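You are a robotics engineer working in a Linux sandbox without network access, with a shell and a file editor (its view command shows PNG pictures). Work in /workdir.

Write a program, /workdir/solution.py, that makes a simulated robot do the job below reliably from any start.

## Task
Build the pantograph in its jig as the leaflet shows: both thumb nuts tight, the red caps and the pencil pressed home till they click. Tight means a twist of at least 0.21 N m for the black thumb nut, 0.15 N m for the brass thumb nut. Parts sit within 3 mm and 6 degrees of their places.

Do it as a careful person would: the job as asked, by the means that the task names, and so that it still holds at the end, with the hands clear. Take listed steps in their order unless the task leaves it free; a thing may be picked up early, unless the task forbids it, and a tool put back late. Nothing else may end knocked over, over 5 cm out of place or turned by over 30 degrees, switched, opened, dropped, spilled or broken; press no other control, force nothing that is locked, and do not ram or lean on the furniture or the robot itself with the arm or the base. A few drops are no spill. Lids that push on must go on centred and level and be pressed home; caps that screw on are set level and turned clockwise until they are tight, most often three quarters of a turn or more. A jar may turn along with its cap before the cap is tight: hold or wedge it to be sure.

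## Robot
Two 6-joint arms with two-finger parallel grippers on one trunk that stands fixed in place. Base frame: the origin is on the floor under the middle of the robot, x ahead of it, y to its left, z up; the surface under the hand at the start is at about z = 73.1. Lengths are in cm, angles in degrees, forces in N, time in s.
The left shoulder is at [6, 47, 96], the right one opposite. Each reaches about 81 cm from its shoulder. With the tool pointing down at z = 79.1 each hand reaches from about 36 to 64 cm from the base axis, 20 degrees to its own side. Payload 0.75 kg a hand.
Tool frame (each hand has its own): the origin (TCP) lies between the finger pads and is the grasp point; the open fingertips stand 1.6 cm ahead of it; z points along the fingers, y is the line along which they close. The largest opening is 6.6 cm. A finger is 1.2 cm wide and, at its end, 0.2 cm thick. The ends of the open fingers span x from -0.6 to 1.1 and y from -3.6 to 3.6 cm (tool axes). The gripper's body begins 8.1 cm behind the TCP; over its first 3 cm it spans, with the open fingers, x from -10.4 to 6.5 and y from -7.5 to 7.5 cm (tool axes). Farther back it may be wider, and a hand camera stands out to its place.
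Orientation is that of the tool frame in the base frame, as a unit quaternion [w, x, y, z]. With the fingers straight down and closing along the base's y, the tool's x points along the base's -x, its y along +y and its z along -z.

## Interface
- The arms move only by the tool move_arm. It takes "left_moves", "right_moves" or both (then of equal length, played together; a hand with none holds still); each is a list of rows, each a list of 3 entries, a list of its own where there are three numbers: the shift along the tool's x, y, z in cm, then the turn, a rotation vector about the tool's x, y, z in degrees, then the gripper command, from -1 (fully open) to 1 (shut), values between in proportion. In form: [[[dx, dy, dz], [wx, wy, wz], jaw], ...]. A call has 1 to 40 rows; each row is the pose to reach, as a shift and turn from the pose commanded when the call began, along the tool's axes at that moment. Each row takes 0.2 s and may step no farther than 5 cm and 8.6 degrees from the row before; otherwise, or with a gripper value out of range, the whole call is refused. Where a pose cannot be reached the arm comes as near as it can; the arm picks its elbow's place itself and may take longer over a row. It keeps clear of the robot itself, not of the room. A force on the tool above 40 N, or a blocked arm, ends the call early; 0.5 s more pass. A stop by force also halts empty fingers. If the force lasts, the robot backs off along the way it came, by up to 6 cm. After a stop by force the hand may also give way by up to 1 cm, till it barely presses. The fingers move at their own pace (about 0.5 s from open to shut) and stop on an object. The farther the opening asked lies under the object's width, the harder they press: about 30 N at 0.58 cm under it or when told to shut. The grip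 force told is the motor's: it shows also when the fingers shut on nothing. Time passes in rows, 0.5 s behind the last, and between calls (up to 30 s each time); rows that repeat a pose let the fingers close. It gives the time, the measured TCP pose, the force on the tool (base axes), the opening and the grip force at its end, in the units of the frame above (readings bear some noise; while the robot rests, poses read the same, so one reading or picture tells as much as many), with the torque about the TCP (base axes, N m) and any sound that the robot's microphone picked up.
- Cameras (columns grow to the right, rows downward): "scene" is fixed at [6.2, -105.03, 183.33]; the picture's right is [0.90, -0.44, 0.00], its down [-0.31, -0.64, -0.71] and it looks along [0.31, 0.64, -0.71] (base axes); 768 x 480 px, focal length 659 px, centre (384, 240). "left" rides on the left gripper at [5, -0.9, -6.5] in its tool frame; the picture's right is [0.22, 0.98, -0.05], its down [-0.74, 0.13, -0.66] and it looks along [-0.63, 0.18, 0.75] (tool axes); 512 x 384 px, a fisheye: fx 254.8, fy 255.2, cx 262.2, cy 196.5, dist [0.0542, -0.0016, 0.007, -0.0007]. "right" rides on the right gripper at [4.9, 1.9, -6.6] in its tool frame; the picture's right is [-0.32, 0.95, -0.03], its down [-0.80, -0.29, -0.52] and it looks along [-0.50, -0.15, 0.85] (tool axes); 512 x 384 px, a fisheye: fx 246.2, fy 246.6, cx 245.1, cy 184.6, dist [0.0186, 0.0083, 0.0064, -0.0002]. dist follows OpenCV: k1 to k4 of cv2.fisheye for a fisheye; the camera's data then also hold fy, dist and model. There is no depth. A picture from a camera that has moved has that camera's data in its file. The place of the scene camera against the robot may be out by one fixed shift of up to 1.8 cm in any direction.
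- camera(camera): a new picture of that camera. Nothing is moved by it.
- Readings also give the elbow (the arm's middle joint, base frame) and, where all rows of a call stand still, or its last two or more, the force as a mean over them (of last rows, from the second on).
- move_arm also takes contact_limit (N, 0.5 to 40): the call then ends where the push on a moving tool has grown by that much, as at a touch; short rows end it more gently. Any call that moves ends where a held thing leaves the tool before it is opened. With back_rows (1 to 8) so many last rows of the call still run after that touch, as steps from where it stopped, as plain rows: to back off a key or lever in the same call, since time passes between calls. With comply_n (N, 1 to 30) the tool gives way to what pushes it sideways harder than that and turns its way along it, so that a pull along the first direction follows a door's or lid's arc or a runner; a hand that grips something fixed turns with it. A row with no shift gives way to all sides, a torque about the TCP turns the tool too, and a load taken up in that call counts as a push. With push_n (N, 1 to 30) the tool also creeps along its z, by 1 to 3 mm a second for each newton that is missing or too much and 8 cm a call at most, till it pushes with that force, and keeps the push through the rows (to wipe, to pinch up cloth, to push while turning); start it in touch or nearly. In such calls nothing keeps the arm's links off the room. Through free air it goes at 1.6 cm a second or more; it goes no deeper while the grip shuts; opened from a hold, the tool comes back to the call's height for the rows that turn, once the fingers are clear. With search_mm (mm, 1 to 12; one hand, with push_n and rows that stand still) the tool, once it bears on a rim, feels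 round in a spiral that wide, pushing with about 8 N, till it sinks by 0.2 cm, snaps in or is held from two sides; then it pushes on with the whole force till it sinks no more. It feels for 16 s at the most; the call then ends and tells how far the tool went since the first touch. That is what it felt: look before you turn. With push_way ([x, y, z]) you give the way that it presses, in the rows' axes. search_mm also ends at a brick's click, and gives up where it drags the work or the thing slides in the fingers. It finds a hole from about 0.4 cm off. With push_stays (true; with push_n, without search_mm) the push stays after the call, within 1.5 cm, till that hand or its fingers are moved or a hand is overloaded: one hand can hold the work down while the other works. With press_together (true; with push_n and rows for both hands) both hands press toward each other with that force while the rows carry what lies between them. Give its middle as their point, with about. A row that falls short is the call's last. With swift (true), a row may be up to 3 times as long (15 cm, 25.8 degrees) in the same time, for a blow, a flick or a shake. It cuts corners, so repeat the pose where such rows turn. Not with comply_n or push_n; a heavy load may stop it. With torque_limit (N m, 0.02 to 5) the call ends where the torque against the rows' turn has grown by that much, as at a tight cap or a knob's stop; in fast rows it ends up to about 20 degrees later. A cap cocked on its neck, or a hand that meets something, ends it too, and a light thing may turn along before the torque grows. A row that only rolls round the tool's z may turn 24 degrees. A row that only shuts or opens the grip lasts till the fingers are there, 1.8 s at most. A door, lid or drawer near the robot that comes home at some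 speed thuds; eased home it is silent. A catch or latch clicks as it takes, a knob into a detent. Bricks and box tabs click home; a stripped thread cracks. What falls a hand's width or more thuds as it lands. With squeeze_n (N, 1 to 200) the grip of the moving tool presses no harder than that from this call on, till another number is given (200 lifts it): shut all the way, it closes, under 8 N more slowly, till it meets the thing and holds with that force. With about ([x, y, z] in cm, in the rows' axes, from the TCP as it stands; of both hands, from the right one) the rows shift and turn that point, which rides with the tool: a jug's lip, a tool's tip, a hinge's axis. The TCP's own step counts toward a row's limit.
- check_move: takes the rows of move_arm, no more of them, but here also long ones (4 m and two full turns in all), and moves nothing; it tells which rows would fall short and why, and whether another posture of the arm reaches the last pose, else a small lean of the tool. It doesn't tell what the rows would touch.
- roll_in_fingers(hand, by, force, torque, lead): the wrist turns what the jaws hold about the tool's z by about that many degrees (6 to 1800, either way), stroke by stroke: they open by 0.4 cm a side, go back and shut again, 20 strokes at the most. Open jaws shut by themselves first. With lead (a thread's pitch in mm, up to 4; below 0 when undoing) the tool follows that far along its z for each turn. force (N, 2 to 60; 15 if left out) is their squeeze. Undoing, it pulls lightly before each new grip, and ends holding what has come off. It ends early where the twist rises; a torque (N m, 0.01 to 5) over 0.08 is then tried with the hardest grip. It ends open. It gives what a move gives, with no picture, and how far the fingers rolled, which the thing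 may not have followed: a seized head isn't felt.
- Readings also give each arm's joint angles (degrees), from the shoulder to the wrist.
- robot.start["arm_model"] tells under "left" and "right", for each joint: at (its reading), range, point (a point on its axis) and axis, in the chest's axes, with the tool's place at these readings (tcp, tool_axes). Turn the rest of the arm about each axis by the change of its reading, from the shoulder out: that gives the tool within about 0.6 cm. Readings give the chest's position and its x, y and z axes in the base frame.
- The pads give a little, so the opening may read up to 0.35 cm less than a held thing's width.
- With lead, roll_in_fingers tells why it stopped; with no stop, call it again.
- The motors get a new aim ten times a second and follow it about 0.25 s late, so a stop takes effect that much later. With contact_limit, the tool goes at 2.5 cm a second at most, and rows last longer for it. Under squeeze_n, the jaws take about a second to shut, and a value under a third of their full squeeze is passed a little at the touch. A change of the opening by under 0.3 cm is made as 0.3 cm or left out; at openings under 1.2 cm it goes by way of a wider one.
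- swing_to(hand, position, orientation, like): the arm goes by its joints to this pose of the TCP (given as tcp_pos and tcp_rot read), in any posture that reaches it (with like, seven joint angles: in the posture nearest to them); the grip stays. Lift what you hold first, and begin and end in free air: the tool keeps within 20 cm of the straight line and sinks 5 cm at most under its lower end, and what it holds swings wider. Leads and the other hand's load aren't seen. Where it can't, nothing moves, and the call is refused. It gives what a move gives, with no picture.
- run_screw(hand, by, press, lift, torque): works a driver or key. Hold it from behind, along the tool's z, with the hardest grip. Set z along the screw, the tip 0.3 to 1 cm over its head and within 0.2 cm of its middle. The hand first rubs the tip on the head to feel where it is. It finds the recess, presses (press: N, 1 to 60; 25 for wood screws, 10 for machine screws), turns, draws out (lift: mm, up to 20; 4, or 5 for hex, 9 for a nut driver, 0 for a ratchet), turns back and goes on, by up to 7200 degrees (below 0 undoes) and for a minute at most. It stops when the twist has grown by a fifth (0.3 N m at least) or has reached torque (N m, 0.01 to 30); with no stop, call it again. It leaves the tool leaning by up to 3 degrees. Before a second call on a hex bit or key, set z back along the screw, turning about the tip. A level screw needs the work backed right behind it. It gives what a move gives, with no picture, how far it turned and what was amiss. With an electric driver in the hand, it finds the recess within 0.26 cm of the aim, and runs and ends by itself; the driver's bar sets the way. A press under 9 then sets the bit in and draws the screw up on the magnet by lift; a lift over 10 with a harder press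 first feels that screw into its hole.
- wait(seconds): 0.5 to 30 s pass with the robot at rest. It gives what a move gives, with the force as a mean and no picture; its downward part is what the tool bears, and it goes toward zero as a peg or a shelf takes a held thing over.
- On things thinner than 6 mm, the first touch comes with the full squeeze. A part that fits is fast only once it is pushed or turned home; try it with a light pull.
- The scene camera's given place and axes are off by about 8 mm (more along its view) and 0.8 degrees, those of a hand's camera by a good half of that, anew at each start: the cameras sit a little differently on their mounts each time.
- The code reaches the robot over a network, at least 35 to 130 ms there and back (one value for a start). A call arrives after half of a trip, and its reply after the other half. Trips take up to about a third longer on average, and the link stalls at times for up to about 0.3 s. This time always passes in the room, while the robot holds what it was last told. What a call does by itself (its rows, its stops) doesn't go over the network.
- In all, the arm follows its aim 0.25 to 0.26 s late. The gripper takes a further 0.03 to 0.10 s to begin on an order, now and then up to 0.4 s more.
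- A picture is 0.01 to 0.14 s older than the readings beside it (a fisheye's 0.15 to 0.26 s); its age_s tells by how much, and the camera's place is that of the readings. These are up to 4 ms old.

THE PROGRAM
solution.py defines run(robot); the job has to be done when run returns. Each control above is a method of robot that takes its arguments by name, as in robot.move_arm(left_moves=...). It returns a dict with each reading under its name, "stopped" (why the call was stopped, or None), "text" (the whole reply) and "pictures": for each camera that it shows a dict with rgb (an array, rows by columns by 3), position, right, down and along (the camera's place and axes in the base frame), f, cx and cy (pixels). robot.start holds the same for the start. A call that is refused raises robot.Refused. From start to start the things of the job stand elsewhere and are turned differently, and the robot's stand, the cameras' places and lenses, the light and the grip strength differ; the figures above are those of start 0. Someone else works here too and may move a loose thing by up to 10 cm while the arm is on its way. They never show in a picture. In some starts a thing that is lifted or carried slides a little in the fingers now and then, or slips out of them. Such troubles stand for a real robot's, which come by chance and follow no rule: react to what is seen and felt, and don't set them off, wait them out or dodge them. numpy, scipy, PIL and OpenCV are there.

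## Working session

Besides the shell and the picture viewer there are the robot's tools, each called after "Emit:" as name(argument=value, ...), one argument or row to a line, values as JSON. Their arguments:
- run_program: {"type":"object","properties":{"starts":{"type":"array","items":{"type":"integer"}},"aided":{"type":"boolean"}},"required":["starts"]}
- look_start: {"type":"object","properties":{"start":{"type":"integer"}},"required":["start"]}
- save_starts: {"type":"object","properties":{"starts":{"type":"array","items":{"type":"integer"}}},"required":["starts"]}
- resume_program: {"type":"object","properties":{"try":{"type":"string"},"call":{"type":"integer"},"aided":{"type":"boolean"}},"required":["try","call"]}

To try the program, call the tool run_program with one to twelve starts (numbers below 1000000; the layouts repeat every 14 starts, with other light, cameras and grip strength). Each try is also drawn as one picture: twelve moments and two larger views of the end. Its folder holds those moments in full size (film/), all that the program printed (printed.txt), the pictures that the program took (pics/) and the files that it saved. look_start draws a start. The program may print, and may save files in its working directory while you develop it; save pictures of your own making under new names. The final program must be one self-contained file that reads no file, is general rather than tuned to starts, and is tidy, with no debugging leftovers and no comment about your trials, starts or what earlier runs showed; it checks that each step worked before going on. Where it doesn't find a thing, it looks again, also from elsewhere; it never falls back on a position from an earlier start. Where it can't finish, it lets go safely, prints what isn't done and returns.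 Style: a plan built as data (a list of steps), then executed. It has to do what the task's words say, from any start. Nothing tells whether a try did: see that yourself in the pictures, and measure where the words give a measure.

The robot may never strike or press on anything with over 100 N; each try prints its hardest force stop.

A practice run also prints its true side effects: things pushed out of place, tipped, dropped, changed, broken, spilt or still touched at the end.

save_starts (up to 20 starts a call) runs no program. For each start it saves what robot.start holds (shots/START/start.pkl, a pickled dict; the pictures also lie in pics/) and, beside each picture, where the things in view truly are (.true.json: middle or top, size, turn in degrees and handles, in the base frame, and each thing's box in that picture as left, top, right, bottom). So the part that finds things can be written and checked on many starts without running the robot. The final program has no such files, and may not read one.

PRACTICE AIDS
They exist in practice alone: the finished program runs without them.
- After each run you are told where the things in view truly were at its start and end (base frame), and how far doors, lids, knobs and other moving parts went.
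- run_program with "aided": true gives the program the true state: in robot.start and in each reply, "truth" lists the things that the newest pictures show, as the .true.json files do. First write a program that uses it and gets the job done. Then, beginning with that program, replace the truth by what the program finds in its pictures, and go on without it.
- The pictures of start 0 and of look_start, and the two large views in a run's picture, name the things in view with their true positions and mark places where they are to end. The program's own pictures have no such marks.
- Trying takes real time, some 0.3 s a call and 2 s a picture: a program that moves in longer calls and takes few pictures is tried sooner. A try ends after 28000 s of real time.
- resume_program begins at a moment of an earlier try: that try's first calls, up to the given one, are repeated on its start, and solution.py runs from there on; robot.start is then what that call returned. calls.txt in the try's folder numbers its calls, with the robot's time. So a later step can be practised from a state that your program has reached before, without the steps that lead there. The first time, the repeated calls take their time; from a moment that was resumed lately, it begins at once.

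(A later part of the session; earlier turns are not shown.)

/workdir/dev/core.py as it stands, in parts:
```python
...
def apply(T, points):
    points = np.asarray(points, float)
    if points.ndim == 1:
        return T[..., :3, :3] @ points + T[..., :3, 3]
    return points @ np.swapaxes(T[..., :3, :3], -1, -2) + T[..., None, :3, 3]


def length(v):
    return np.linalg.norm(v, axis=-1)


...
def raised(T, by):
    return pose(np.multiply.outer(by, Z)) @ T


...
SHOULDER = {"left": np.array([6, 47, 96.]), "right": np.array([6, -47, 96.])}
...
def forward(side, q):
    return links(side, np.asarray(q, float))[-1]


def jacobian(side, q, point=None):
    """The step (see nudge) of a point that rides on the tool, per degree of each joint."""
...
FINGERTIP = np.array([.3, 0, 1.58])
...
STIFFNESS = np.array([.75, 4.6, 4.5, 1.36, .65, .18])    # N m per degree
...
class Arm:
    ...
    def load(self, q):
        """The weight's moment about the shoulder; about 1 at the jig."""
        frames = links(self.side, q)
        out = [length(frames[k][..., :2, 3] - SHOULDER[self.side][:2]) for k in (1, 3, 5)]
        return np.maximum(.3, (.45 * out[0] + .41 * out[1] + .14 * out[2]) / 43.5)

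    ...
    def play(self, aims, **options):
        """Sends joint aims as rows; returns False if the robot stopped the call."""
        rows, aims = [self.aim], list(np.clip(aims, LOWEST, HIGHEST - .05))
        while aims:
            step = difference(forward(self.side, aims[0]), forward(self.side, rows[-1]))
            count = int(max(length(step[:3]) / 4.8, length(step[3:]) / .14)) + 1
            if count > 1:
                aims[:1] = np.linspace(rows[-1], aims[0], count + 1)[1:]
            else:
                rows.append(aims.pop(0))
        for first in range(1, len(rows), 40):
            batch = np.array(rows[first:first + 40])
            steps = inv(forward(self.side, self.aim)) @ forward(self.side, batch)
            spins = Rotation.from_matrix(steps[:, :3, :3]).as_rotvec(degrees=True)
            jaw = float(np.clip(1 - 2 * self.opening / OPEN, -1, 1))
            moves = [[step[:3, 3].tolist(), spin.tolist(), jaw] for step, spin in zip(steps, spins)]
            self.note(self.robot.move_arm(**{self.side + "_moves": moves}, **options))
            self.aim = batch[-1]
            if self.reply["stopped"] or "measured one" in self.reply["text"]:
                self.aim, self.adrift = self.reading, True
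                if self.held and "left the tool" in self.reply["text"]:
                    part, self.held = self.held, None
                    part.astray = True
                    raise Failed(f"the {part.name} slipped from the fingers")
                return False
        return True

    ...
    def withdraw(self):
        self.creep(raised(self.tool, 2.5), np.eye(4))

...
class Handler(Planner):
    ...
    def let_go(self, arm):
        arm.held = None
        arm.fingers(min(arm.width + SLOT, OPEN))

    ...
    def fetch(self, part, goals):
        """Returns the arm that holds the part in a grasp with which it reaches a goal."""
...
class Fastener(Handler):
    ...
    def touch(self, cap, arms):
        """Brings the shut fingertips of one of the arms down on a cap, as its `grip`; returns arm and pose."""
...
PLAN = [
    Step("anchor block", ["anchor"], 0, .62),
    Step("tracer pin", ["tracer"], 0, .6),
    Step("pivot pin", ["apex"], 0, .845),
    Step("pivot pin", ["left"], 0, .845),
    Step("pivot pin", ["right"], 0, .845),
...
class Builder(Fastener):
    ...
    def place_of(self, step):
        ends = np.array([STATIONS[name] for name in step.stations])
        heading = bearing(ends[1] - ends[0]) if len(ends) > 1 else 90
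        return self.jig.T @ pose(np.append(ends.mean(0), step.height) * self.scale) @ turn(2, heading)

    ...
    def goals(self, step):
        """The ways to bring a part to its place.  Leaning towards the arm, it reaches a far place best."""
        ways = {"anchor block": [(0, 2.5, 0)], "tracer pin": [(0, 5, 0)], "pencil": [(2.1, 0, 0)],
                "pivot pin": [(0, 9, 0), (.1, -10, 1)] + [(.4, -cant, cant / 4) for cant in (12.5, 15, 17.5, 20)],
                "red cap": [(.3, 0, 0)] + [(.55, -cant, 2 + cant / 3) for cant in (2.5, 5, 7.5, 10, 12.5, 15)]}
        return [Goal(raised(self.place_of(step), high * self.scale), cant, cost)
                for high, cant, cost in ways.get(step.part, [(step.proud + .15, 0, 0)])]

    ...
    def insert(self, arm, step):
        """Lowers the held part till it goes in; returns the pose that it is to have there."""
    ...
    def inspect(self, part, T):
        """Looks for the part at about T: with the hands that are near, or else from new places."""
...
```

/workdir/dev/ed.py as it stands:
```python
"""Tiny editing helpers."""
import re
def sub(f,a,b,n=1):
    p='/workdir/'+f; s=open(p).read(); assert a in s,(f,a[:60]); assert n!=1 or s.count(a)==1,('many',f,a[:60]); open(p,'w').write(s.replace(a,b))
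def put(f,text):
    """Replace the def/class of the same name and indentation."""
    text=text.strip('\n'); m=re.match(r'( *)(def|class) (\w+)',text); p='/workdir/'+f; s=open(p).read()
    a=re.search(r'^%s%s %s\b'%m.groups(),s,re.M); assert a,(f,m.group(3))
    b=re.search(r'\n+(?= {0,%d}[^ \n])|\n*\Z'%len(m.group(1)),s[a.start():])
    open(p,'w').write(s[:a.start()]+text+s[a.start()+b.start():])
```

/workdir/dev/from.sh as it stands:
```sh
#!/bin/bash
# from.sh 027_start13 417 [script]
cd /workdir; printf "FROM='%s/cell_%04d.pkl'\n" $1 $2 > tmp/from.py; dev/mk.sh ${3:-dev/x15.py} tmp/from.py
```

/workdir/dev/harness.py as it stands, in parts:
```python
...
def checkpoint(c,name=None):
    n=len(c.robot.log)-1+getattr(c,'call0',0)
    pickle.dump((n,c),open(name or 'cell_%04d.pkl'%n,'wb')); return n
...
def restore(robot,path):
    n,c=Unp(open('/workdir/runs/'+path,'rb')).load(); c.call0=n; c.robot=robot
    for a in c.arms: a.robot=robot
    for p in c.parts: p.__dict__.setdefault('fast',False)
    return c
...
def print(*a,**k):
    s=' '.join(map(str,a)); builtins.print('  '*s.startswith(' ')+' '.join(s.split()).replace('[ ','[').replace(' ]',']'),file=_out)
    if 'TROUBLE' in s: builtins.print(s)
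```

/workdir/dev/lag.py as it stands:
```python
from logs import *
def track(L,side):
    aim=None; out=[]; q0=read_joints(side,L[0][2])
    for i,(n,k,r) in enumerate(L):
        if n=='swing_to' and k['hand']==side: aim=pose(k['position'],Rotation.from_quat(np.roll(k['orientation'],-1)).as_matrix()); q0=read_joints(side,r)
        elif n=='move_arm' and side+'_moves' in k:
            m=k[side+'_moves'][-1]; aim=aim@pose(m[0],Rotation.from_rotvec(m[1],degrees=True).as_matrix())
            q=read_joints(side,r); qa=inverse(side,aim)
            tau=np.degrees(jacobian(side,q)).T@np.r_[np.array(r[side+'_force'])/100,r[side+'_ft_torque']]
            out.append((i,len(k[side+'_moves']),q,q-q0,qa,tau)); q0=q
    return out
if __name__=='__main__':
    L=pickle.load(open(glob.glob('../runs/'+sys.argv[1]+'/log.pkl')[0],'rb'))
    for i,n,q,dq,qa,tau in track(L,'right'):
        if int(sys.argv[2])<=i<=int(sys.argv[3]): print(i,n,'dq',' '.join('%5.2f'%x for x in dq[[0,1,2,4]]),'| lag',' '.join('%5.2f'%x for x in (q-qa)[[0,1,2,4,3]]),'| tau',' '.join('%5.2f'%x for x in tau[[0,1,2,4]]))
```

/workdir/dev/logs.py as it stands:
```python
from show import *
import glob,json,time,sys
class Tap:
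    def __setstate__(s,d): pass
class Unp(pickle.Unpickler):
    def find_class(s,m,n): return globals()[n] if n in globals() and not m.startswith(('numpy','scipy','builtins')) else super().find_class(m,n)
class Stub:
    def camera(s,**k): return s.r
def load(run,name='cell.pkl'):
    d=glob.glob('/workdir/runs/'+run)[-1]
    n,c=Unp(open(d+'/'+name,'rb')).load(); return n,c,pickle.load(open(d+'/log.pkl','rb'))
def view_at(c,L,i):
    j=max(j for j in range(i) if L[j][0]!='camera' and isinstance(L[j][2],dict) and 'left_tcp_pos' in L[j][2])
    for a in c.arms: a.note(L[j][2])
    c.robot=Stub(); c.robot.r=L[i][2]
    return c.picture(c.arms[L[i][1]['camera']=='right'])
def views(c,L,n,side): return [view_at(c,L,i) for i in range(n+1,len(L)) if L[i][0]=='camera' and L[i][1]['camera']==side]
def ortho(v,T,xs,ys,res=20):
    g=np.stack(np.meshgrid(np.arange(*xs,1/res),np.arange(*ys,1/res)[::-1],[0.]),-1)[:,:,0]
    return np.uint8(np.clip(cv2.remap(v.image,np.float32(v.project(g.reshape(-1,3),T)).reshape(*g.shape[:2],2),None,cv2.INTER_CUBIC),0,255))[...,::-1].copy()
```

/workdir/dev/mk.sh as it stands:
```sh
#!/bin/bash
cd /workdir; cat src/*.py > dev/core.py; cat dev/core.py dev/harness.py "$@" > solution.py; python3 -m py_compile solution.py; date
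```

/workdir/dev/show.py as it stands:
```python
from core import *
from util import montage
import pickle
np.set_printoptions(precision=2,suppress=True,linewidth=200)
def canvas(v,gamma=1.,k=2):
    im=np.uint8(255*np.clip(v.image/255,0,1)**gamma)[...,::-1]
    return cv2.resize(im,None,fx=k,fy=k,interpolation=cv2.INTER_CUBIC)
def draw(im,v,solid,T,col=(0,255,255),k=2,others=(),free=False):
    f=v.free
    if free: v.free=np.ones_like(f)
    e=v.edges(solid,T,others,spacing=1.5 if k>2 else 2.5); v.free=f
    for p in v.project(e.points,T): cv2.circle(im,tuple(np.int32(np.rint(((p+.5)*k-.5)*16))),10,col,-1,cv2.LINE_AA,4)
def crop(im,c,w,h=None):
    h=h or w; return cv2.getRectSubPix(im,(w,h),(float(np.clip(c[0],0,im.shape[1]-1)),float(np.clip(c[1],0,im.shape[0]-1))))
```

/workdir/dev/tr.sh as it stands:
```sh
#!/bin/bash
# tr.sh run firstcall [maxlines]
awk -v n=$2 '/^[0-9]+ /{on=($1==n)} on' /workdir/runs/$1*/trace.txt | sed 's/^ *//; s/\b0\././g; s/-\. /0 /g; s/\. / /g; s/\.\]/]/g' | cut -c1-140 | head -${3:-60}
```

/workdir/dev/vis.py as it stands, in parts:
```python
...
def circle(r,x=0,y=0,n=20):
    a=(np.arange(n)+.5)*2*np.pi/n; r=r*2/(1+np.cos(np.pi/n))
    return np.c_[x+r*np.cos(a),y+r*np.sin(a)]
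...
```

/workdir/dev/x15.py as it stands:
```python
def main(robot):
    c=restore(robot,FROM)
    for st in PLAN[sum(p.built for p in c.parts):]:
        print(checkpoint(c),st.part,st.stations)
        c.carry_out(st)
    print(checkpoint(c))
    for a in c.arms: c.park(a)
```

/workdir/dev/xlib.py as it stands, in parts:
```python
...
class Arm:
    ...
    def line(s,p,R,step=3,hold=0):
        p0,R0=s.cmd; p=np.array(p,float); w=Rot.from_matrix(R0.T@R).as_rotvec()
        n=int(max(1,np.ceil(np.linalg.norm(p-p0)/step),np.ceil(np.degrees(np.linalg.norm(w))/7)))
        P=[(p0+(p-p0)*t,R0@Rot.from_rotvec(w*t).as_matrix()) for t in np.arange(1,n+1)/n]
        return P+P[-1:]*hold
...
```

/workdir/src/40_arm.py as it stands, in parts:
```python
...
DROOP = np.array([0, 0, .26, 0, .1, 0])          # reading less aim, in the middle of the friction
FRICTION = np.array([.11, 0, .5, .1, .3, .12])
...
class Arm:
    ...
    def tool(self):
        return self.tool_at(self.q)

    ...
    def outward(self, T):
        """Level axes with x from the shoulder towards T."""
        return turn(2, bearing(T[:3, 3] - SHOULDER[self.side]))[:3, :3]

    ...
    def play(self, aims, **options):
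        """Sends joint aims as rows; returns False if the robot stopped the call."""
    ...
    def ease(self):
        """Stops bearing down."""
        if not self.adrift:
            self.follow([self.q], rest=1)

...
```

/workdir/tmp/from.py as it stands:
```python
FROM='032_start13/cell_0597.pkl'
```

```bash
cd /workdir/dev; cat > press.py <<'E'
from lag import *
# press.py run side a b
L=pickle.load(open(glob.glob('../runs/'+sys.argv[1]+'/log.pkl')[0],'rb')); side=sys.argv[2]
for i,n,q,dq,qa,tau in track(L,side):
    if int(sys.argv[3])<=i<=int(sys.argv[4]):
        T=forward(side,q); p=apply(T,FINGERTIP+.4*X); J=np.degrees(jacobian(side,q,p))/100
        r=length(p[:2]-SHOULDER[side][:2])
        print(i,n,'q',' '.join('%5.2f'%x for x in q[[1,2,4]]),'|lag',' '.join('%5.2f'%x for x in (q-qa)[[1,2,4]]),'|tau',' '.join('%5.1f'%x for x in tau[[1,2,4]]),'|F',' '.join('%3.0f'%x for x in (tau/J[2])[[1,2,4]]),'| r %.2f z %.2f'%(r,p[2]),'snap'*('snap' in L[i][2]['text']))
E
python press.py 034_start27 left 448 466 2>&1 | grep -v Warn; python press.py 034_start26 right 340 362 2>&1 | grep -v Warn
```

```text
  print(i,n,'q',' '.join('%5.2f'%x for x in q[[1,2,4]]),'|lag',' '.join('%5.2f'%x for x in (q-qa)[[1,2,4]]),'|tau',' '.join('%5.1f'%x for x in tau[[1,2,4]]),'|F',' '.join('%3.0f'%x for x in (tau/J[2])[[1,2,4]]),'| r %.2f z %.2f'%(r,p[2]),'snap'*('snap' in L[i][2]['text']))
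449 16 q 64.55 41.79 67.41 |lag  0.64 -0.16  0.32 |tau  -0.8   0.8   1.6 |F   1  -2 182 | r 64.23 z 80.36 
451 17 q 57.17 49.25 45.42 |lag  0.78 -0.67  0.75 |tau  -1.7  -0.8   0.0 |F   2   2  -0 | r 66.80 z 79.44 
452 4 q 57.21 51.25 42.02 |lag  2.52 -0.88  0.87 |tau  -1.0  -2.7  -1.8 |F   2   7  18 | r 66.93 z 78.62 
453 1 q 57.20 51.82 41.43 |lag  2.47 -0.36  0.31 |tau   0.7  -0.4  -0.7 |F  -1   1   7 | r 66.85 z 78.35 
454 5 q 57.21 52.40 40.46 |lag  2.48 -0.78  0.80 |tau  -1.5  -2.9  -1.8 |F   2   8  18 | r 66.87 z 78.12 
455 3 q 57.18 52.64 39.89 |lag  0.45 -0.66 -0.21 |tau  -8.3  -7.1  -3.0 |F  12  18  29 | r 66.95 z 78.10 
456 3 q 57.05 53.00 39.91 |lag  0.03 -0.91 -0.46 |tau  -9.0  -7.3  -3.2 |F  14  19  32 | r 66.80 z 78.01 
457 3 q 56.88 53.22 40.23 |lag -0.63 -1.00 -0.49 |tau -11.1  -8.8  -3.6 |F  17  23  36 | r 66.64 z 78.00 
458 3 q 56.87 53.19 40.50 |lag -1.24 -0.98 -0.82 |tau -12.2  -9.2  -3.6 |F  18  24  36 | r 66.57 z 77.99 
459 3 q 56.80 53.22 40.80 |lag -1.98 -0.76 -1.20 |tau -14.7  -9.1  -2.9 |F  22  24  29 | r 66.48 z 78.00 
460 3 q 56.98 52.51 42.17 |lag -2.56 -1.07 -0.64 |tau -12.1  -5.9  -1.0 |F  18  16  11 | r 66.32 z 78.03 
461 3 q 57.10 52.20 42.60 |lag -3.35 -0.62 -1.21 |tau -13.2  -6.0  -0.8 |F  20  16   8 | r 66.29 z 78.02 
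462 3 q 57.75 50.71 44.10 |lag -3.70 -1.28 -0.71 |tau -14.6  -5.8  -0.1 |F  22  15   1 | r 66.34 z 78.00 
463 3 q 58.10 49.93 44.91 |lag -4.33 -1.29 -0.88 |tau -16.4  -6.8  -0.2 |F  25  18   2 | r 66.35 z 77.99 
464 3 q 58.47 49.31 45.12 |lag -4.93 -1.15 -1.62 |tau -19.5 -11.4  -3.0 |F  29  30  32 | r 66.47 z 77.92 snap
465 4 q 58.35 49.51 44.64 |lag  2.37  0.32 -0.32 |tau  -2.6  -4.6  -3.0 |F   4  12  32 | r 66.57 z 78.01 
466 7 q 58.30 44.32 52.20 |lag  2.46  1.12 -0.73 |tau   1.7   0.4  -0.4 |F  -2  -1   5 | r 66.49 z 80.33 
  print(i,n,'q',' '.join('%5.2f'%x for x in q[[1,2,4]]),'|lag',' '.join('%5.2f'%x for x in (q-qa)[[1,2,4]]),'|tau',' '.join('%5.1f'%x for x in tau[[1,2,4]]),'|F',' '.join('%3.0f'%x for x in (tau/J[2])[[1,2,4]]),'| r %.2f z %.2f'%(r,p[2]),'snap'*('snap' in L[i][2]['text']))
340 7 q 67.98 38.68 25.49 |lag  2.03 -0.36  0.72 |tau  -0.9  -2.0  -1.3 |F   1   5   8 | r 74.31 z 78.12 
341 5 q 67.89 40.09 23.29 |lag  1.95 -0.17  0.46 |tau  -0.3  -1.7  -1.1 |F   0   4   7 | r 74.32 z 77.74 
342 3 q 67.88 41.39 21.19 |lag  2.02  0.12  0.02 |tau  -0.9  -2.3  -1.4 |F   1   5   9 | r 74.31 z 77.33 
343 2 q 67.89 41.41 21.29 |lag  2.04  0.14  0.12 |tau   0.2  -0.9  -0.8 |F  -0   2   5 | r 74.27 z 77.27 
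344 7 q 67.88 34.40 32.90 |lag  2.03  0.95 -0.07 |tau   1.9   2.1   1.3 |F  -3  -5  -9 | r 74.06 z 79.60 
347 8 q 64.52 42.20 24.41 |lag  0.41  0.23  0.28 |tau  -2.3  -1.8  -0.7 |F   3   4   4 | r 74.16 z 80.16 
348 5 q 64.54 46.71 17.11 |lag  2.00 -0.09  0.42 |tau  -0.4  -1.8  -1.0 |F   1   4   6 | r 74.09 z 78.70 
349 3 q 64.44 48.10 13.99 |lag  1.88 -0.21  0.19 |tau  -2.4  -3.4  -1.6 |F   3   8  10 | r 74.25 z 78.65 
350 3 q 64.34 47.54 15.95 |lag -0.19  0.37 -0.70 |tau  -4.9  -1.6  -0.3 |F   7   4   2 | r 74.07 z 78.65 
351 3 q 64.36 47.30 16.70 |lag -0.76  0.07 -0.84 |tau  -8.2  -4.0  -1.3 |F  11   9   8 | r 73.98 z 78.59 
352 3 q 64.44 46.88 17.51 |lag -1.45 -0.18 -0.98 |tau  -9.3  -5.6  -2.1 |F  13  13  13 | r 73.95 z 78.58 
353 3 q 64.50 46.47 18.37 |lag -2.14 -0.34 -1.16 |tau -11.7  -6.0  -2.0 |F  16  14  12 | r 73.89 z 78.56 
354 3 q 64.65 45.88 19.49 |lag -2.85 -0.53 -1.14 |tau -13.9  -7.2  -2.3 |F  19  16  15 | r 73.83 z 78.53 
355 3 q 64.68 45.51 20.29 |lag -3.77 -0.32 -1.52 |tau -15.1  -7.4  -2.3 |F  20  17  14 | r 73.77 z 78.54 
356 3 q 65.32 43.83 22.13 |lag -4.09 -1.28 -1.00 |tau -17.0  -7.9  -2.1 |F  23  18  13 | r 73.83 z 78.50 
357 3 q 65.32 43.81 22.22 |lag -4.63 -0.68 -2.09 |tau -20.8 -11.0  -3.5 |F  28  25  23 | r 73.82 z 78.49 
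358 3 q 65.31 43.27 23.61 |lag -4.64 -0.57 -1.95 |tau -17.9  -9.0  -2.6 |F  24  20  17 | r 73.69 z 78.55 
359 3 q 65.46 42.50 24.99 |lag -4.49 -0.33 -2.07 |tau -17.5  -8.8  -2.6 |F  24  20  17 | r 73.61 z 78.57 
360 3 q 65.59 42.08 25.69 |lag -4.36  0.59 -3.00 |tau -17.7  -9.7  -3.2 |F  24  22  21 | r 73.56 z 78.53 
361 3 q 66.39 39.69 28.69 |lag -3.56 -0.16 -1.73 |tau -14.9  -7.6  -2.1 |F  20  17  14 | r 73.52 z 78.55 
362 3 q 66.89 38.19 30.49 |lag -3.06  0.23 -1.85 |tau -12.4  -6.2  -1.6 |F  17  14  11 | r 73.50 z 78.59 
```

```bash
cd /workdir; grep -n "STIFFNESS\|DROOP" src/*.py; ls runs/034_start26 | head -30; cat dev/kp.py | head -30; cd dev; python - <<'E' 2>&1 | tail -20
from lag import *
q=np.array([36,64.68,45.5,0,20.3,0]); T=forward('right',q); p=apply(T,FINGERTIP+.4*X)
print(np.degrees(jacobian('right',q,p)[2])*-18/100/STIFFNESS)
L=pickle.load(open('../runs/034_start26/log.pkl','rb'))
for i,n,q,dq,qa,tau in track(L,'right'):
    if 347<=i<=362: print(i,qa.round(2),np.round(L[i][1]['right_moves'][-1][0],2),np.round(L[i][1]['right_moves'][-1][1],2))
E
```

```text
src/40_arm.py:5:DROOP = np.array([0, 0, .26, 0, .1, 0])          # reading less aim, in the middle of the friction
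src/40_arm.py:7:STIFFNESS = np.array([.75, 4.6, 4.5, 1.36, .65, .18])    # N m per degree
src/40_arm.py:152:        lag = DROOP - FRICTION * ways
src/40_arm.py:191:        lag = DROOP + np.eye(6)[1] * self.sag[1] * self.load(q)
src/40_arm.py:192:        return self.play(np.linspace(self.aim, q - self.offsets - lag + torques / STIFFNESS, 4)[1:])
calls.txt
cell_0075.pkl
cell_0097.pkl
cell_0117.pkl
cell_0137.pkl
cell_0157.pkl
cell_0178.pkl
cell_0196.pkl
cell_0220.pkl
cell_0258.pkl
cell_0316.pkl
film
film.png
log.pkl
pics
printed.txt
snaps.pkl
solution.py
trace.txt
from show import *
L=pickle.load(open('../runs/016_start25/log.pkl','rb'))
print([ (j['range']) for j in L[0][2]['arm_model']['right']['joints']] if 'joints' in L[0][2]['arm_model']['right'] else L[0][2]['arm_model']['right'].keys())
for side in SHOULDER:
    aim=None; D=[];Tq=[]
    for n,k,r in L:
        if n=='swing_to' and k['hand']==side: aim=forward(side,PARKED); qa=PARKED
        elif n=='move_arm' and side+'_moves' in k:
            m=k[side+'_moves'][-1]; aim=aim@pose(m[0],Rotation.from_rotvec(m[1],degrees=True).as_matrix())
            q=read_joints(side,r); qa=solve(side,q,aim)
            tau=np.degrees(jacobian(side,q)).T@np.r_[np.array(r[side+'_force'])/100,r[side+'_ft_torque']]
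            if abs(q[4])>20: D.append(q-qa);Tq.append(tau)
    D=np.array(D);Tq=np.array(Tq)
    for j in range(6): print(side,j,np.polyfit(Tq[:,j],D[:,j],1),'kp',round(1/np.polyfit(Tq[:,j],D[:,j],1)[0],3),round(np.corrcoef(D[:,j],Tq[:,j])[0,1],2),'range',D[:,j].min().round(2),D[:,j].max().round(2),Tq[:,j].min().round(2),Tq[:,j].max().round(2))
print(L[10][2]['text'],L[11][2]['text'])
[-0.    2.89  1.76  0.    4.41 -0.  ]
347 [35.88 64.11 41.98 -0.84 24.13 -4.78] [ 1.88 -0.03  0.98] [ 0.05 -2.04 -0.08]
348 [36.06 62.54 46.8  -1.11 16.68 -4.46] [-0.39  0.21 -0.1 ] [ 0.24 -4.2  -0.07]
349 [35.97 62.56 48.31 -1.02 13.81 -4.62] [ 0.32 -0.05  0.22] [ 0.13 -1.34 -0.03]
350 [35.97 64.53 47.17 -1.02 16.65 -4.56] [2.37 0.21 0.86] [-0.3   3.66  0.05]
351 [36.   65.12 47.23 -1.28 17.54 -4.29] [1.05 0.11 0.34] [-0.08  1.55  0.01]
352 [35.99 65.89 47.06 -1.16 18.49 -4.4 ] [1.08 0.11 0.42] [-0.16  1.54  0.  ]
353 [36.02 66.65 46.81 -1.31 19.53 -4.22] [1.03 0.12 0.4 ] [-0.1   1.54  0.01]
354 [36.04 67.49 46.41 -1.24 20.63 -4.28] [1.01 0.12 0.44] [-0.16  1.54  0.  ]
355 [36.08 68.45 45.83 -1.35 21.82 -4.14] [1.01 0.12 0.48] [-0.11  1.55  0.  ]
356 [36.07 69.42 45.11 -1.19 23.12 -4.29] [0.95 0.1  0.47] [-0.18  1.55 -0.  ]
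357 [36.09 69.95 44.5  -1.27 24.31 -4.2 ] [0.5  0.05 0.22] [-0.06  1.11  0.01]
358 [36.09 69.95 43.84 -1.23 25.56 -4.23] [-0.11 -0.01 -0.14] [-0.05  0.59  0.01]
359 [36.12 69.95 42.83 -1.39 27.06 -4.05] [-0.31 -0.03 -0.23] [0.04 0.49 0.02]
360 [36.13 69.95 41.49 -1.3  28.7  -4.13] [-0.51 -0.04 -0.33] [-0.04  0.3   0.01]
361 [36.14 69.95 39.86 -1.28 30.41 -4.12] [-0.71 -0.06 -0.42] [0.01 0.08 0.02]
362 [36.17 69.95 37.95 -1.34 32.34 -4.05] [-0.84 -0.08 -0.52] [0.05 0.03 0.03]
```

```bash
cd /workdir/dev; python - <<'E' 2>&1 | tail -20
from lag import *
import matplotlib
E
python - <<'E' 2>&1 | tail -20
from lag import *
rows=[]
for d in sorted(glob.glob('../runs/034_*')):
    L=pickle.load(open(d+'/log.pkl','rb'))
    for side in SHOULDER:
        try: tr=track(L,side)
        except Exception as e: print(d,e); continue
        bad=False
        for i,n,q,dq,qa,tau in tr:
            if L[i][2]['stopped'] or 'measured one' in L[i][2]['text']: break
            if np.isfinite(qa).all() and q[4]>10 and q[2]>30 and q[1]>45: rows.append(np.r_[q,q-qa,tau,dq,L[i][2][side+'_force'][2],int(d[-2:])])
R=np.array(rows); print(len(R))
img=np.full((400,1200,3),255,np.uint8)
for k,(j,sx,sy) in enumerate(((1,14,35),(2,22,80),(4,55,60))):
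    ox,oy=400*k+320,170
    cv2.line(img,(400*k,oy),(400*k+399,oy),(0,0,0)); cv2.line(img,(ox,0),(ox,399),(0,0,0))
    for t in range(-6,5): cv2.putText(img,str(t),(ox+50,int(oy-t*sy)),0,.4,(0,0,0))
    for t in range(-22,3,2 if j<4 else 1): cv2.putText(img,str(t),(int(ox+t*sx)-8,395),0,.35,(0,0,0)) if ox+t*sx>400*k else 0
    for r in R:
        col=(0,0,255) if r[18+j]>.08 else (255,0,0) if r[18+j]<-.08 else (0,160,0)
        cv2.circle(img,(int(ox+r[12+j]*sx),int(oy-r[6+j]*sy)),2,col,-1)
cv2.imwrite('../tmp/m.png',img)
E
```

```text
Traceback (most recent call last):
  File "<stdin>", line 2, in <module>
ModuleNotFoundError: No module named 'matplotlib'
1198
```

View /workdir/tmp/m.png

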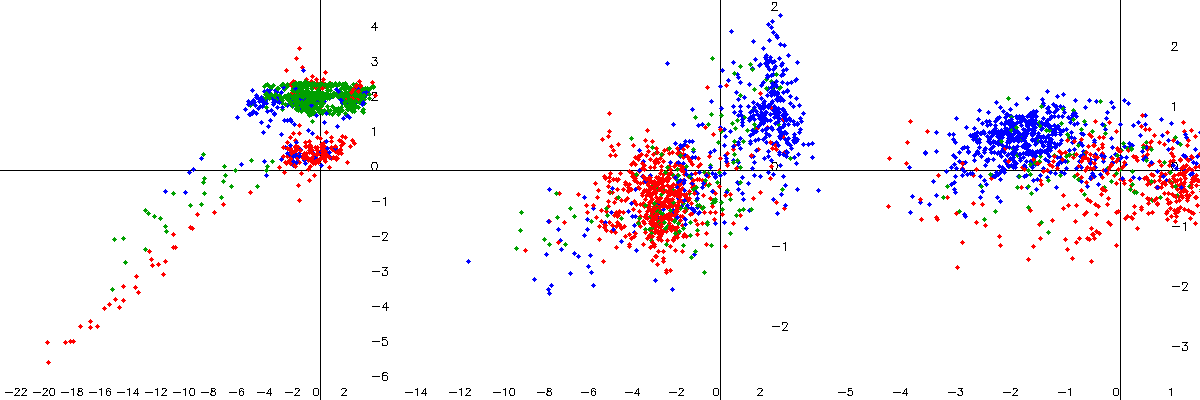

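```bash
cd /workdir; grep -h -B1 -A1 "snap" runs/034*/trace.txt | cut -c1-70
cat > dev/x17.py <<'E'
def main(robot):
    c=restore(robot,FROM)
    step=PLAN[sum(p.built for p in c.parts)]
    spare=[p for p in c.parts if p.name==step.part and not p.built]
    part=min(spare,key=lambda p:length(p.middle-c.place_of(step)[:3,3]))
    arm=c.fetch(part,c.goals(step)); T=c.insert(arm,step); print('held',checkpoint(c))
    c.let_go(arm); arm.withdraw(); c.inspect(part,raised(T,.15)); print('free',checkpoint(c))
E
dev/from.sh 034_start27 369 dev/x17.py
```

```text
  F3 [0.11 0.02 0.09] [10. 6. 9.]
  [470] move_arm: None ['heard: snap']
  F6 [-0.17 0.1 -0.03] [-8. -6. 14.]
--
  F12 [-0.13 0.15 -0.02] [5. -3. 16.]
  [508] move_arm: None ['heard: snap']
  F15 [-0.14 0.17 -0.05] [1. -0. 16.]
--
  F24 [-0.31 -0.22 -0.03] [-9. -6. 24.]
  [558] move_arm: None ['heard: snap']
  F27 [-0.25 -0.16 -0.07] [-6. -5. 26.]
--
  seated True 0.76 81 [-0.06 -0.08 0.04 -0.61 2.32 -0.47]
  [340] move_arm: None ['heard: snap']
  F3 [0.05 0.04 0.05] [-2. -0. 10.]
--
  F15 [-0.22 0.17 -0.01] [3. -3. 18.]
  [394] move_arm: None ['heard: snap']
  F18 [-0.21 0.14 -0.09] [-5. 4. 18.]
--
  F6 [-0.13 -0.01 0.03] [-6. -5. 11.]
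  [365] move_arm: None ['heard: snap']
  F9 [-0.17 -0.08 0.] [-7. -4. 13.]
--
  F27 [-0.31 0.31 -0.04] [-11. 10. 28.]
  [464] move_arm: None ['heard: snap']
  F30 [-0.21 0.24 -0.1] [2. -2. 29.]
--
  F9 [0.01 -0.08 0.] [6. 3. 12.]
  [515] move_arm: None ['heard: snap']
  F12 [-0.01 -0.08 -0.08] [-5. -4. 14.]
--
  F12 [-0.09 0.03 -0.05] [-2. -1. 14.]
  [748] move_arm: None ['heard: snap']
  F15 [-0.1 -0. -0.26] [-4. -3. 14.]
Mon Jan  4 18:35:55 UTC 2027
```

Emit:
resume_program(
  try="034_start27",
  call=369,
)

```text
start 27: the program ran to its end; ended at 790 s after 21 calls; force stops 0; side effects: none; picture: runs/035_start27/film.png
truly, at the start (base frame, cm): anchor block middle [63.1, -37.7, 74.9], turned -148.0 degrees; tracer pin middle [58.4, -48.5, 75.1], turned -92.0 degrees; pivot pin middle [48.9, -38.3, 75.2], turned 164.0 degrees; pivot pin middle [45.8, -41.1, 75.2], turned -68.0 degrees; pivot pin middle [46.9, -46.2, 75.2], turned 179.0 degrees; anchor bar middle [51.2, 38.3, 74.3], turned 178.0 degrees; pencil bar middle [50.7, 32.5, 75.0], turned 176.0 degrees; short bar middle [44.7, 28.6, 74.3], turned 171.0 degrees; short bar middle [45.0, 23.2, 74.3], turned -19.0 degrees; black thumb nut middle [65.2, -44.7, 74.1], turned 96.0 degrees; brass thumb nut middle [56.4, -42.1, 74.1], turned -13.0 degrees; pivot cap middle [51.6, -36.3, 74.1], turned 85.0 degrees; pivot cap middle [51.3, -39.8, 74.1], turned -7.0 degrees; pivot cap middle [51.0, -45.5, 74.1], turned 120.0 degrees; green pencil middle [65.1, -48.8, 78.2], turned 178.0 degrees; parts board middle [56.5, -42.3, 75.3], turned -92.0 degrees
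truly, at the end (base frame, cm): anchor block middle [46.3, 12.8, 75.2], turned -94.0 degrees; tracer pin middle [44.9, -5.1, 75.5], turned -4.0 degrees; pivot pin middle [66.2, -6.8, 75.5], turned -99.0 degrees; anchor bar middle [56.2, 3.0, 75.4], turned -44.0 degrees; pencil bar middle [54.8, -14.9, 76.8], turned -145.0 degrees; short bar middle [50.6, -1.0, 76.0], turned 36.0 degrees; short bar middle [49.9, -10.0, 75.4], turned 135.0 degrees; black thumb nut middle [65.2, -44.7, 74.1], turned 96.0 degrees; brass thumb nut middle [56.4, -42.1, 74.1], turned -13.0 degrees; pivot cap middle [66.2, -6.8, 77.1], turned -137.0 degrees; pivot cap middle [56.2, 3.0, 77.2], turned -46.0 degrees; pivot cap middle [51.0, -45.5, 74.1], turned 120.0 degrees; green pencil middle [65.1, -48.8, 78.2], turned 178.0 degrees; parts board middle [51.4, 30.8, 73.4], turned -91.0 degrees; leaflet middle [81.3, -0.8, 86.7], turned -101.0 degrees
```

```bash
cd /workdir; cat runs/035_start27/trace.txt | tail -5; python - <<'E'
import sys; sys.path.insert(0,'dev')
from ed import *
sub('src/40_arm.py','STIFFNESS = np.array([.75, 4.6, 4.5, 1.36, .65, .18])','STIFFNESS = np.array([.75, 3.1, 4.5, 1.36, 1.3, .18])')
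put('src/40_arm.py','''
    def bear(self, q, down, outs=(0, 0)):
        """From the posture q, in touch, presses `grip` down with about that force, and outwards with each of these."""
        T = forward(self.side, q) @ self.grip
        forces = np.outer(outs, self.outward(T)[:, 0]) - down * Z
        torques = forces @ np.degrees(jacobian(self.side, q, T[:3, 3])[:3]) / 100
        lag = DROOP - FRICTION * (0, 0, 1, 0, 0, 0)
        lag[1] = self.load(q) * np.mean(list(self.sag.values()))
        return self.play(q - self.offsets - lag + self.trim + torques / STIFFNESS)
''')
E
cat > dev/x18.py <<'E'
def ramp(c,arm,T,dither=0,gain=0):
    q=arm.q; out=0; arm.heard=''; ax=arm.outward(T)
    print('  q',arm.side,q.round(1),(arm.tool@arm.grip-T)[:3,3]@ax)
    for F in range(5,41,5):
        ok=arm.bear(q,F,out+dither*np.array([0,1,1,-1,-1,0]) if dither else (out,out))
        d=(arm.tool@arm.grip-T)[:3,3]@ax
        print('   F%d'%F,'%.1f'%out,d,(arm.force@ax).round(),(arm.q-q)[[1,2,4]].round(1),arm.heard); arm.heard=''
        out-=gain*d[0]
        if not ok: break
    arm.ease(); arm.withdraw()
def main(robot):
    c=restore(robot,FROM)
    caps=sorted([p for p in c.parts if p.name=='red cap'],key=lambda p:-p.T[1,3])[:2]
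    for cap in caps:
        for k4 in (1.3,.8,2.):
            STIFFNESS[4]=k4; print('k4',k4)
            arm,top=c.touch(cap,c.arms); ramp(c,arm,top)
E
dev/from.sh 035_start27 390 dev/x18.py
```

```text
  down [0.02 -0.04 -0.5] [-0. 0.1 -0.1] [9. -0. -0.]
held 386
  seated True 0.73 90 [-0.05 0.02 0.04 -0.22 2.05 -1.77]
free 390
cpu 2 calls 21
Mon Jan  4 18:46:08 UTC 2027
```

Emit:
resume_program(
  try="035_start27",
  call=390,
)

```text
start 27: the program ran to its end; ended at 902 s after 78 calls; force stops 6, the hardest at 44 N; side effects: none; picture: runs/036_start27/film.png
truly, at the start (base frame, cm): anchor block middle [63.1, -37.7, 74.9], turned -148.0 degrees; tracer pin middle [58.4, -48.5, 75.1], turned -92.0 degrees; pivot pin middle [48.9, -38.3, 75.2], turned 164.0 degrees; pivot pin middle [45.8, -41.1, 75.2], turned -68.0 degrees; pivot pin middle [46.9, -46.2, 75.2], turned 179.0 degrees; anchor bar middle [51.2, 38.3, 74.3], turned 178.0 degrees; pencil bar middle [50.7, 32.5, 75.0], turned 176.0 degrees; short bar middle [44.7, 28.6, 74.3], turned 171.0 degrees; short bar middle [45.0, 23.2, 74.3], turned -19.0 degrees; black thumb nut middle [65.2, -44.7, 74.1], turned 96.0 degrees; brass thumb nut middle [56.4, -42.1, 74.1], turned -13.0 degrees; pivot cap middle [51.6, -36.3, 74.1], turned 85.0 degrees; pivot cap middle [51.3, -39.8, 74.1], turned -7.0 degrees; pivot cap middle [51.0, -45.5, 74.1], turned 120.0 degrees; green pencil middle [65.1, -48.8, 78.2], turned 178.0 degrees; parts board middle [56.5, -42.3, 75.3], turned -92.0 degrees
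truly, at the end (base frame, cm): anchor block middle [46.3, 12.8, 75.2], turned -94.0 degrees; pivot pin middle [66.2, -6.8, 75.5], turned -99.0 degrees; pivot pin middle [56.2, 3.0, 75.5], turned -104.0 degrees; anchor bar middle [56.3, 3.0, 75.4], turned -44.0 degrees; pencil bar middle [54.9, -15.0, 76.8], turned -145.0 degrees; short bar middle [50.6, -1.0, 76.0], turned 36.0 degrees; short bar middle [49.9, -9.9, 75.4], turned 135.0 degrees; black thumb nut middle [65.2, -44.7, 74.1], turned 96.0 degrees; brass thumb nut middle [56.4, -42.1, 74.1], turned -13.0 degrees; pivot cap middle [66.2, -6.8, 77.1], turned -137.0 degrees; pivot cap middle [56.2, 3.0, 77.1], turned -44.0 degrees; pivot cap middle [51.0, -45.5, 74.1], turned 120.0 degrees; leaflet middle [81.3, -0.8, 86.7], turned -101.0 degrees; parts board middle [51.4, 30.8, 73.4], turned -91.0 degrees; parts board middle [56.5, -42.3, 75.3], turned -92.0 degrees
```

```bash
cd /workdir; cat > dev/last.sh <<'E'
#!/bin/bash
# last.sh : trace of the newest run, compact
cat $(ls -d /workdir/runs/* | tail -1)/trace.txt | sed 's/^ *//; s/\b0\././g; s/-\. /0 /g; s/\([[ ]\)\. /\10 /g; s/\. / /g; s/-\?\.\]/]/g' | cut -c1-${1:-120}
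E
chmod +x dev/last.sh; dev/last.sh
```

```text
k4 1.3
q left [-41.1 56.4 54 -.1 38.9 -.1] [.11 -.09 .1]
F5 .0 [.03 -.15 .03] [14 0 5] [-.1 .4 -.2]
F10 .0 [-.15 -.1 -.01] [11 0 12] [-.3 .7 ]
F15 .0 [-.17 -.08 -.03] [12 -1 16] [-.3 .7 ]
[9] move_arm: None ['heard: snap']
F20 .0 [-.28 -.08 -.08] [9 0 17] [-.3 .7 .4] heard: snap
F25 .0 [-.26 -.05 -.13] [23 1 28] [-.4 1 -.1]
F30 .0 [-.29 -.04 -.14] [17 1 33] [-.4 1 ]
F35 .0 [-.32 -.04 -.15] [10 1 36] [-.4 1 .1]
[13] move_arm: stopped in row 2 (left hand): the force on the tool passed its limit at 44 N (the readings are from after
F40 .0 [-.32 -.1 -.03] [1 0 1] [-.5 1 .2]
k4 .8
q left [-41.1 56.2 54.9 .1 37.8 -.3] [.09 -.05 -.02]
F5 .0 [-.01 -.04 -.05] [4 0 6] [-.1 .1 .2]
F10 .0 [-.11 -.04 -.08] [16 0 11] [-.1 .1 .6]
F15 .0 [-.24 -.03 -.07] [9 0 15] [-.2 .2 .9]
F20 .0 [-.29 -.03 -.08] [20 0 19] [-.3 .3 .9]
[24] move_arm: stopped in row 2 (left hand): the force on the tool passed its limit at 40 N (the readings are from after
F25 .0 [-.28 -.05 -.02] [2 0 2] [-.4 .4 .8]
k4 2.0
q left [-41 56.4 54 .2 39.3 .1] [-.02 .08 .03]
F5 .0 [-.11 .1 -.09] [5 0 6] [-.1 .3 -.2]
F10 .0 [-.19 .11 -.09] [4 1 12] [-.1 .4 ]
F15 .0 [-.19 .11 -.1] [12 0 17] [-.2 .6 -.3]
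F20 .0 [-.2 .12 -.12] [5 0 23] [-.2 .6 -.2]
F25 .0 [-.2 .13 -.14] [5 0 30] [-.2 .7 -.3]
F30 .0 [-.2 .15 -.13] [15 1 31] [-.2 .7 -.3]
F35 .0 [-.22 .15 -.14] [9 0 39] [-.2 .7 -.2]
[38] move_arm: stopped in row 2 (left hand): the force on the tool passed its limit at 43 N (the readings are from after
F40 .0 [-.17 .12 -.06] [2 0 4] [-.3 .7 -.4]
k4 1.3
q right [34 64.4 46.6 -.1 22.9 -.3] [.15 .04 .16]
F5 .0 [.13 .05 .13] [10 0 7] [0 .1 ]
F10 .0 [.07 .08 .1] [11 -1 13] [-.1 .1 .2]
F15 .0 [-.04 .09 .1] [14 0 18] [-.3 .4 .4]
F20 .0 [-.09 .08 .07] [4 -1 26] [-.3 .4 .6]
F25 .0 [-.1 .08 .07] [16 0 30] [-.3 .4 .6]
F30 .0 [-.13 .07 .04] [11 -1 37] [-.3 .4 .6]
[52] move_arm: stopped in row 2 (right hand): the force on the tool passed its limit at 43 N (the readings are from afte
F35 .0 [-.08 .15 .17] [3 1 ] [-.4 .5 .5]
k4 .8
q right [34 63.2 50.5 -1 17.6 .5] [.13 .01 .16]
F5 .0 [.06 .08 .15] [10 1 4] [-.1 .2 .1]
F10 .0 [-.23 .03 .1] [3 0 11] [-.5 .6 1]
F15 .0 [-.35 .11 .09] [12 2 19] [-.7 .8 1.3]
F20 .0 [-.47 -.03 .05] [4 0 26] [-.8 .8 1.9]
F25 .0 [-.52 -.06 .03] [6 0 33] [-.8 .8 2.1]
[64] move_arm: stopped in row 2 (right hand): the force on the tool passed its limit at 43 N (the readings are from afte
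F30 .0 [-.45 -.03 .12] [5 0 3] [-.8 .7 2]
k4 2.0
q right [34 63.2 50.3 -.3 17.9 .2] [.11 .14 .14]
F5 .0 [.03 .11 .12] [3 0 6] [-.2 .3 -.1]
F10 .0 [-.01 .12 .13] [10 1 10] [-.3 .5 -.1]
F15 .0 [-.03 .16 .12] [9 1 17] [-.3 .5 ]
F20 .0 [-.04 .16 .1] [13 2 23] [-.3 .6 -.2]
F25 .0 [-.05 .17 .09] [12 0 30] [-.3 .6 -.1]
[77] move_arm: stopped in row 2 (right hand): the force on the tool passed its limit at 40 N (the readings are from afte
F30 .0 [.03 .25 .16] [6 0 2] [-.3 .7 -.6]
cpu 1 calls 78
```

```bash
cd /workdir; dev/tr.sh 034_start15 336 52 | cut -c1-80 | paste - - - | sed 's/settled/s/g; s/pecked/p/g'; dev/tr.sh 034_start23 344 22 | cut -c1-80 | paste - - - | sed 's/settled/s/g; s/pecked/p/g';  dev/tr.sh 034_start27 316 22 | cut -c1-80 | paste - - - | sed 's/settled/s/g; s/pecked/p/g'; cd dev; python sn.py 034_start15 'red cap'
```

```text
336 red cap ['apex']	picked right w 1.59/1.68 m .79 lean 54 [.07 -.18 1.1] [.05 -.16 1.06]	grip [.11 .07 -.08 -.24 .66 .78] m .82 [35.4 69.2 35.7 -2.6 23 1.7] 0
s [.07 -.1 .5] [-.3 2.4 -.2] [13  -2]	p [.01 -.04 -.07] [-.3 1 .4] [19 2 -2]	p [.13 -.06 -.07] [.1 -1 .1] [18 2 -1]
s [-.05 -.04 .24] [0 1.1 -.1] [1 0 -2]	p [.04 .02 -.12] [ -.5 .2] [18 3 -2]	p [.15 .06 -.07] [.1 -2 .1] [15 3 -2]
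s [-.04 .09 .3] [-.1 .5 .3] [-4 1 -1]	p [.04 .01 -.1] [.2 -1.6 .1] [18 3 -3]	p [.2 -.28 -.13] [.2 -3.7 -] [16 4 -2]
s [-.29 .2 -.17] [.4 -5.6 .7] [15 5 -6]	p [-.25 -.11 .27] [.1 -7 .9] [-4 -1 ]	p [-.29 -.08 .19] [.1 -7.5 .8] [9  -3]
grip [-.01 -.09 -.05 .72 -.02 -.37] m .82 [35.6 69.3 36.3 -4.6 21.8 2.8] 0	s [-.07 .04 .21] [.1 2.5 .3] [16  -2]	p [.05 -.06 -.05] [-.2 1.1 .1] [18 1 -1]
p [.18 -.08 -.05] [0 -.6 -.2] [16 1 ]	s [-.09 .01 .38] [-.3 2.1 -.1] [-10 -1 -]	p [.04 .01 -.06] [0 -.3 .2] [18 2 -2]
p [.18 -.14 -.06] [-.3 -2.2 -.2] [16 3 -1]	s [-.11 -.05 .28] [.2 .9 -.2] [-3 -1 -1]	p [-.04 .05 -.06] [-.1 -.6 .3] [16  -4]
p [.16 -.04 -.04] [0 -2.9 .4] [15 0 -1]	s [.14 .06 .7] [.1 -.1 .3] [13 1 -3]	p [.07 -.05 -.04] [-.2 -1.8 -.2] [18 1 -1]
p [.11 -.22 -.09] [-.1 -3.4 ] [18  -2]	grip [-.05 .06 .06 -.42 -.41 .4] m .84 [35.3 69 39.7 -1.7 18.2 .9] -2.5	s [-.01 .01 .35] [0 3.9 ] [15 1 -4]
p [.08 -.07 -.03] [ 2.1 -.1] [18 2 -3]	p [.23 0 -.02] [.1 .1 .1] [16 3 -1]	s [-.11 .02 .18] [.1 3.3 .3] [4 1 -2]
p [.08 .12 -.04] [.3 1.1 .4] [14 2 -2]	p [.21 -.12 -.06] [0 -.6 .1] [15 5 -2]	s [-.08 -.11 .25] [-.2 1.7 -.2] [-8 -2 ]
p [.06 -.28 -.1] [ -.7 .1] [17 4 -4]	p [.09 .01 .02] [.5 -2.4 .4] [10 4 -2]	s [.02 -.17 .03] [ -1.8 -.2] [10 6 -6]
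p [.1 -.06 .09] [.4 -3 .2] [8 5 -4]	p [-.02 -.19 -.04] [.4 -4.2 .8] [4 2 -2]	grip [.06 0 -.06 .11 .18 -.43] m .84 [35.6 69.3 36.2 -3.3 22.4 1.7] 0
s [0 -.05 .33] [ 1.9 -.2] [12 1 -2]	p [.07 .1 -.08] [.1 .7 .4] [15 1 -2]	p [.24 .04 -.04] [-.1 -.6 .5] [15 2 -2]
s [ -.07 .32] [0 1.9 ] [15 1 -3]	p [.04  .07] [.3 1.2 ] [14 1 -2]	p [-.08 -.14 -.66] [ .1 -] [15 2 -3]
down [-.05 .03 -.85] [.2 -.7 .4] [14 1 -3]	seated True .75 87 [-.01 .06 .03 -.78 1.66 .35]	F3 [.23 .04 .1] [13 11 8]
F6 [.04 .02 .08] [11 10 11]		
344 red cap ['left']	picked right w 1.37/1.46 m .82 lean 29 [.04 -.17 .86] [.02 -.09 .87]	grip [.01 .01 -.06 -.43 1.92 .3] m .83 [45.3 63.7 40.3 .1 48.1 .1] 0
s [-.1 -.02 .21] [0 3.1 -.1] [13 -1 -1]	p [.02 .03 -] [0 2.6 -.1] [14 0 -1]	p [.22 .04 -.07] [0 1.6 -] [18 1 2]
s [0 -.01 .44] [0 2.8 .1] [-11  -3]	p [.09 -.01 .02] [0 2.1 .1] [13 1 -1]	p [.37 .01 .04] [.2 .9 -.1] [17 1 3]
s [-.05 -.1 .38] [-.2 2.5 -.1] [-11 -1 -2]	p [.17 -.11 -.04] [-.2 1.3 -.1] [18 0 1]	p [.34 -.1 .04] [-.2 .6 -] [16  2]
s [ -.1 .16] [-.1 1.9 -.1] [-9  -2]	p [.14 -.1 .14] [-.1 1.4 -.1] [10 1 -1]	p [.35 -.07 .03] [-.1 .4 -] [18  2]
grip [-.03 -.02 -.05 .03 .47 .17] m .85 [45.4 62 44.6 -.4 43.7 .1] 0	s [-.02 -.04 .41] [ 1.7 -] [-10 0 -1]	p [.06 -.01 .09] [ 1.1 ] [11 1 -1]
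p [.08 -.01 -.41] [0 .4 .1] [13  -1]	down [.11  -.53] [ .1 .1] [13 1 -1]	seated True .76 89 [-.03 .02 .06 -1.17 2.35 -3.47]
F3 [.03  .02] [-1 2 9]		
316 red cap ['apex']	picked right w 1.54/1.64 m .75 lean 45 [-.04 -.12 1.04] [-.06 -.13 1.01]	grip [.02 0 -.02 .24 .61 -.23] m .85 [34.3 64.8 41.5 -2.7 31.5 1.5] 0
s [.02 .02 .44] [-.2 2.3 -.1] [13  -1]	p [-.01 -.03 -.05] [.1 1.6 -.1] [11 1 -1]	p [.2 .03 -.08] [-.1 .3 .2] [15 0 1]
s [-.08 .07 .29] [0 2.4 .2] [-9 0 -1]	p [.08 .02 .17] [-.2 1.4 .2] [13 1 ]	p [.24 .01 -.03] [0 .1 ] [15  1]
s [-.04 -.01 .32] [0 2 .2] [4 0 -2]	p [0 0 .02] [-.3 1.3 -.1] [12 0 -2]	p [.18 .03 -.09] [-.1 .1 -.1] [16  1]
s [-.03 -.04 .34] [-.3 2 .3] [-10 -1 -2]	p [.01 .02 -.02] [.3 1.1 -.2] [10 1 -]	p [.2 -.05 -.12] [-.2 -.1 .2] [15 1 2]
grip [.01 -.02 -.07 -.15 3.29 .24] m .83 [34.3 64.5 41.8 -2.2 30.5 1.5] 0	s [.05 -.01 .35] [ 4.6 .1] [2  -2]	p [-.04 -.06 -.11] [-.2 4.2 -.1] [13 1 -1]
p [-.06 .01 -.53] [-.1 3.3 .2] [12 1 -3]	down [-.01 -.08 -.65] [-.3 2.8 -.1] [11 1 -1]	seated True .75 81 [ -.04 .06 .8 1.39 1.54]
F3 [-.07 .04 .08] [-8 -5 8]		
35 n338 grasp  0.79 | 36 n349 in_hand  0.82 | 37 n377 in_hand  0.82 | 38 n403 in_hand  0.84 | 39 n431 in_hand  0.84 | 40 n449 inspect  0.75 | 41 n462 inspect  0.71 | 42 n474 inspect  0.76 | 43 n477 grasp  0.72 | 44 n489 in_hand  0.81 | 45 n498 inspect  0.71 | 46 n513 inspect  0.77 | 47 n515 grasp  0.81 | 48 n526 in_hand  0.79 | 49 n546 inspect  0.75 | 50 n562 inspect  0.78
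```

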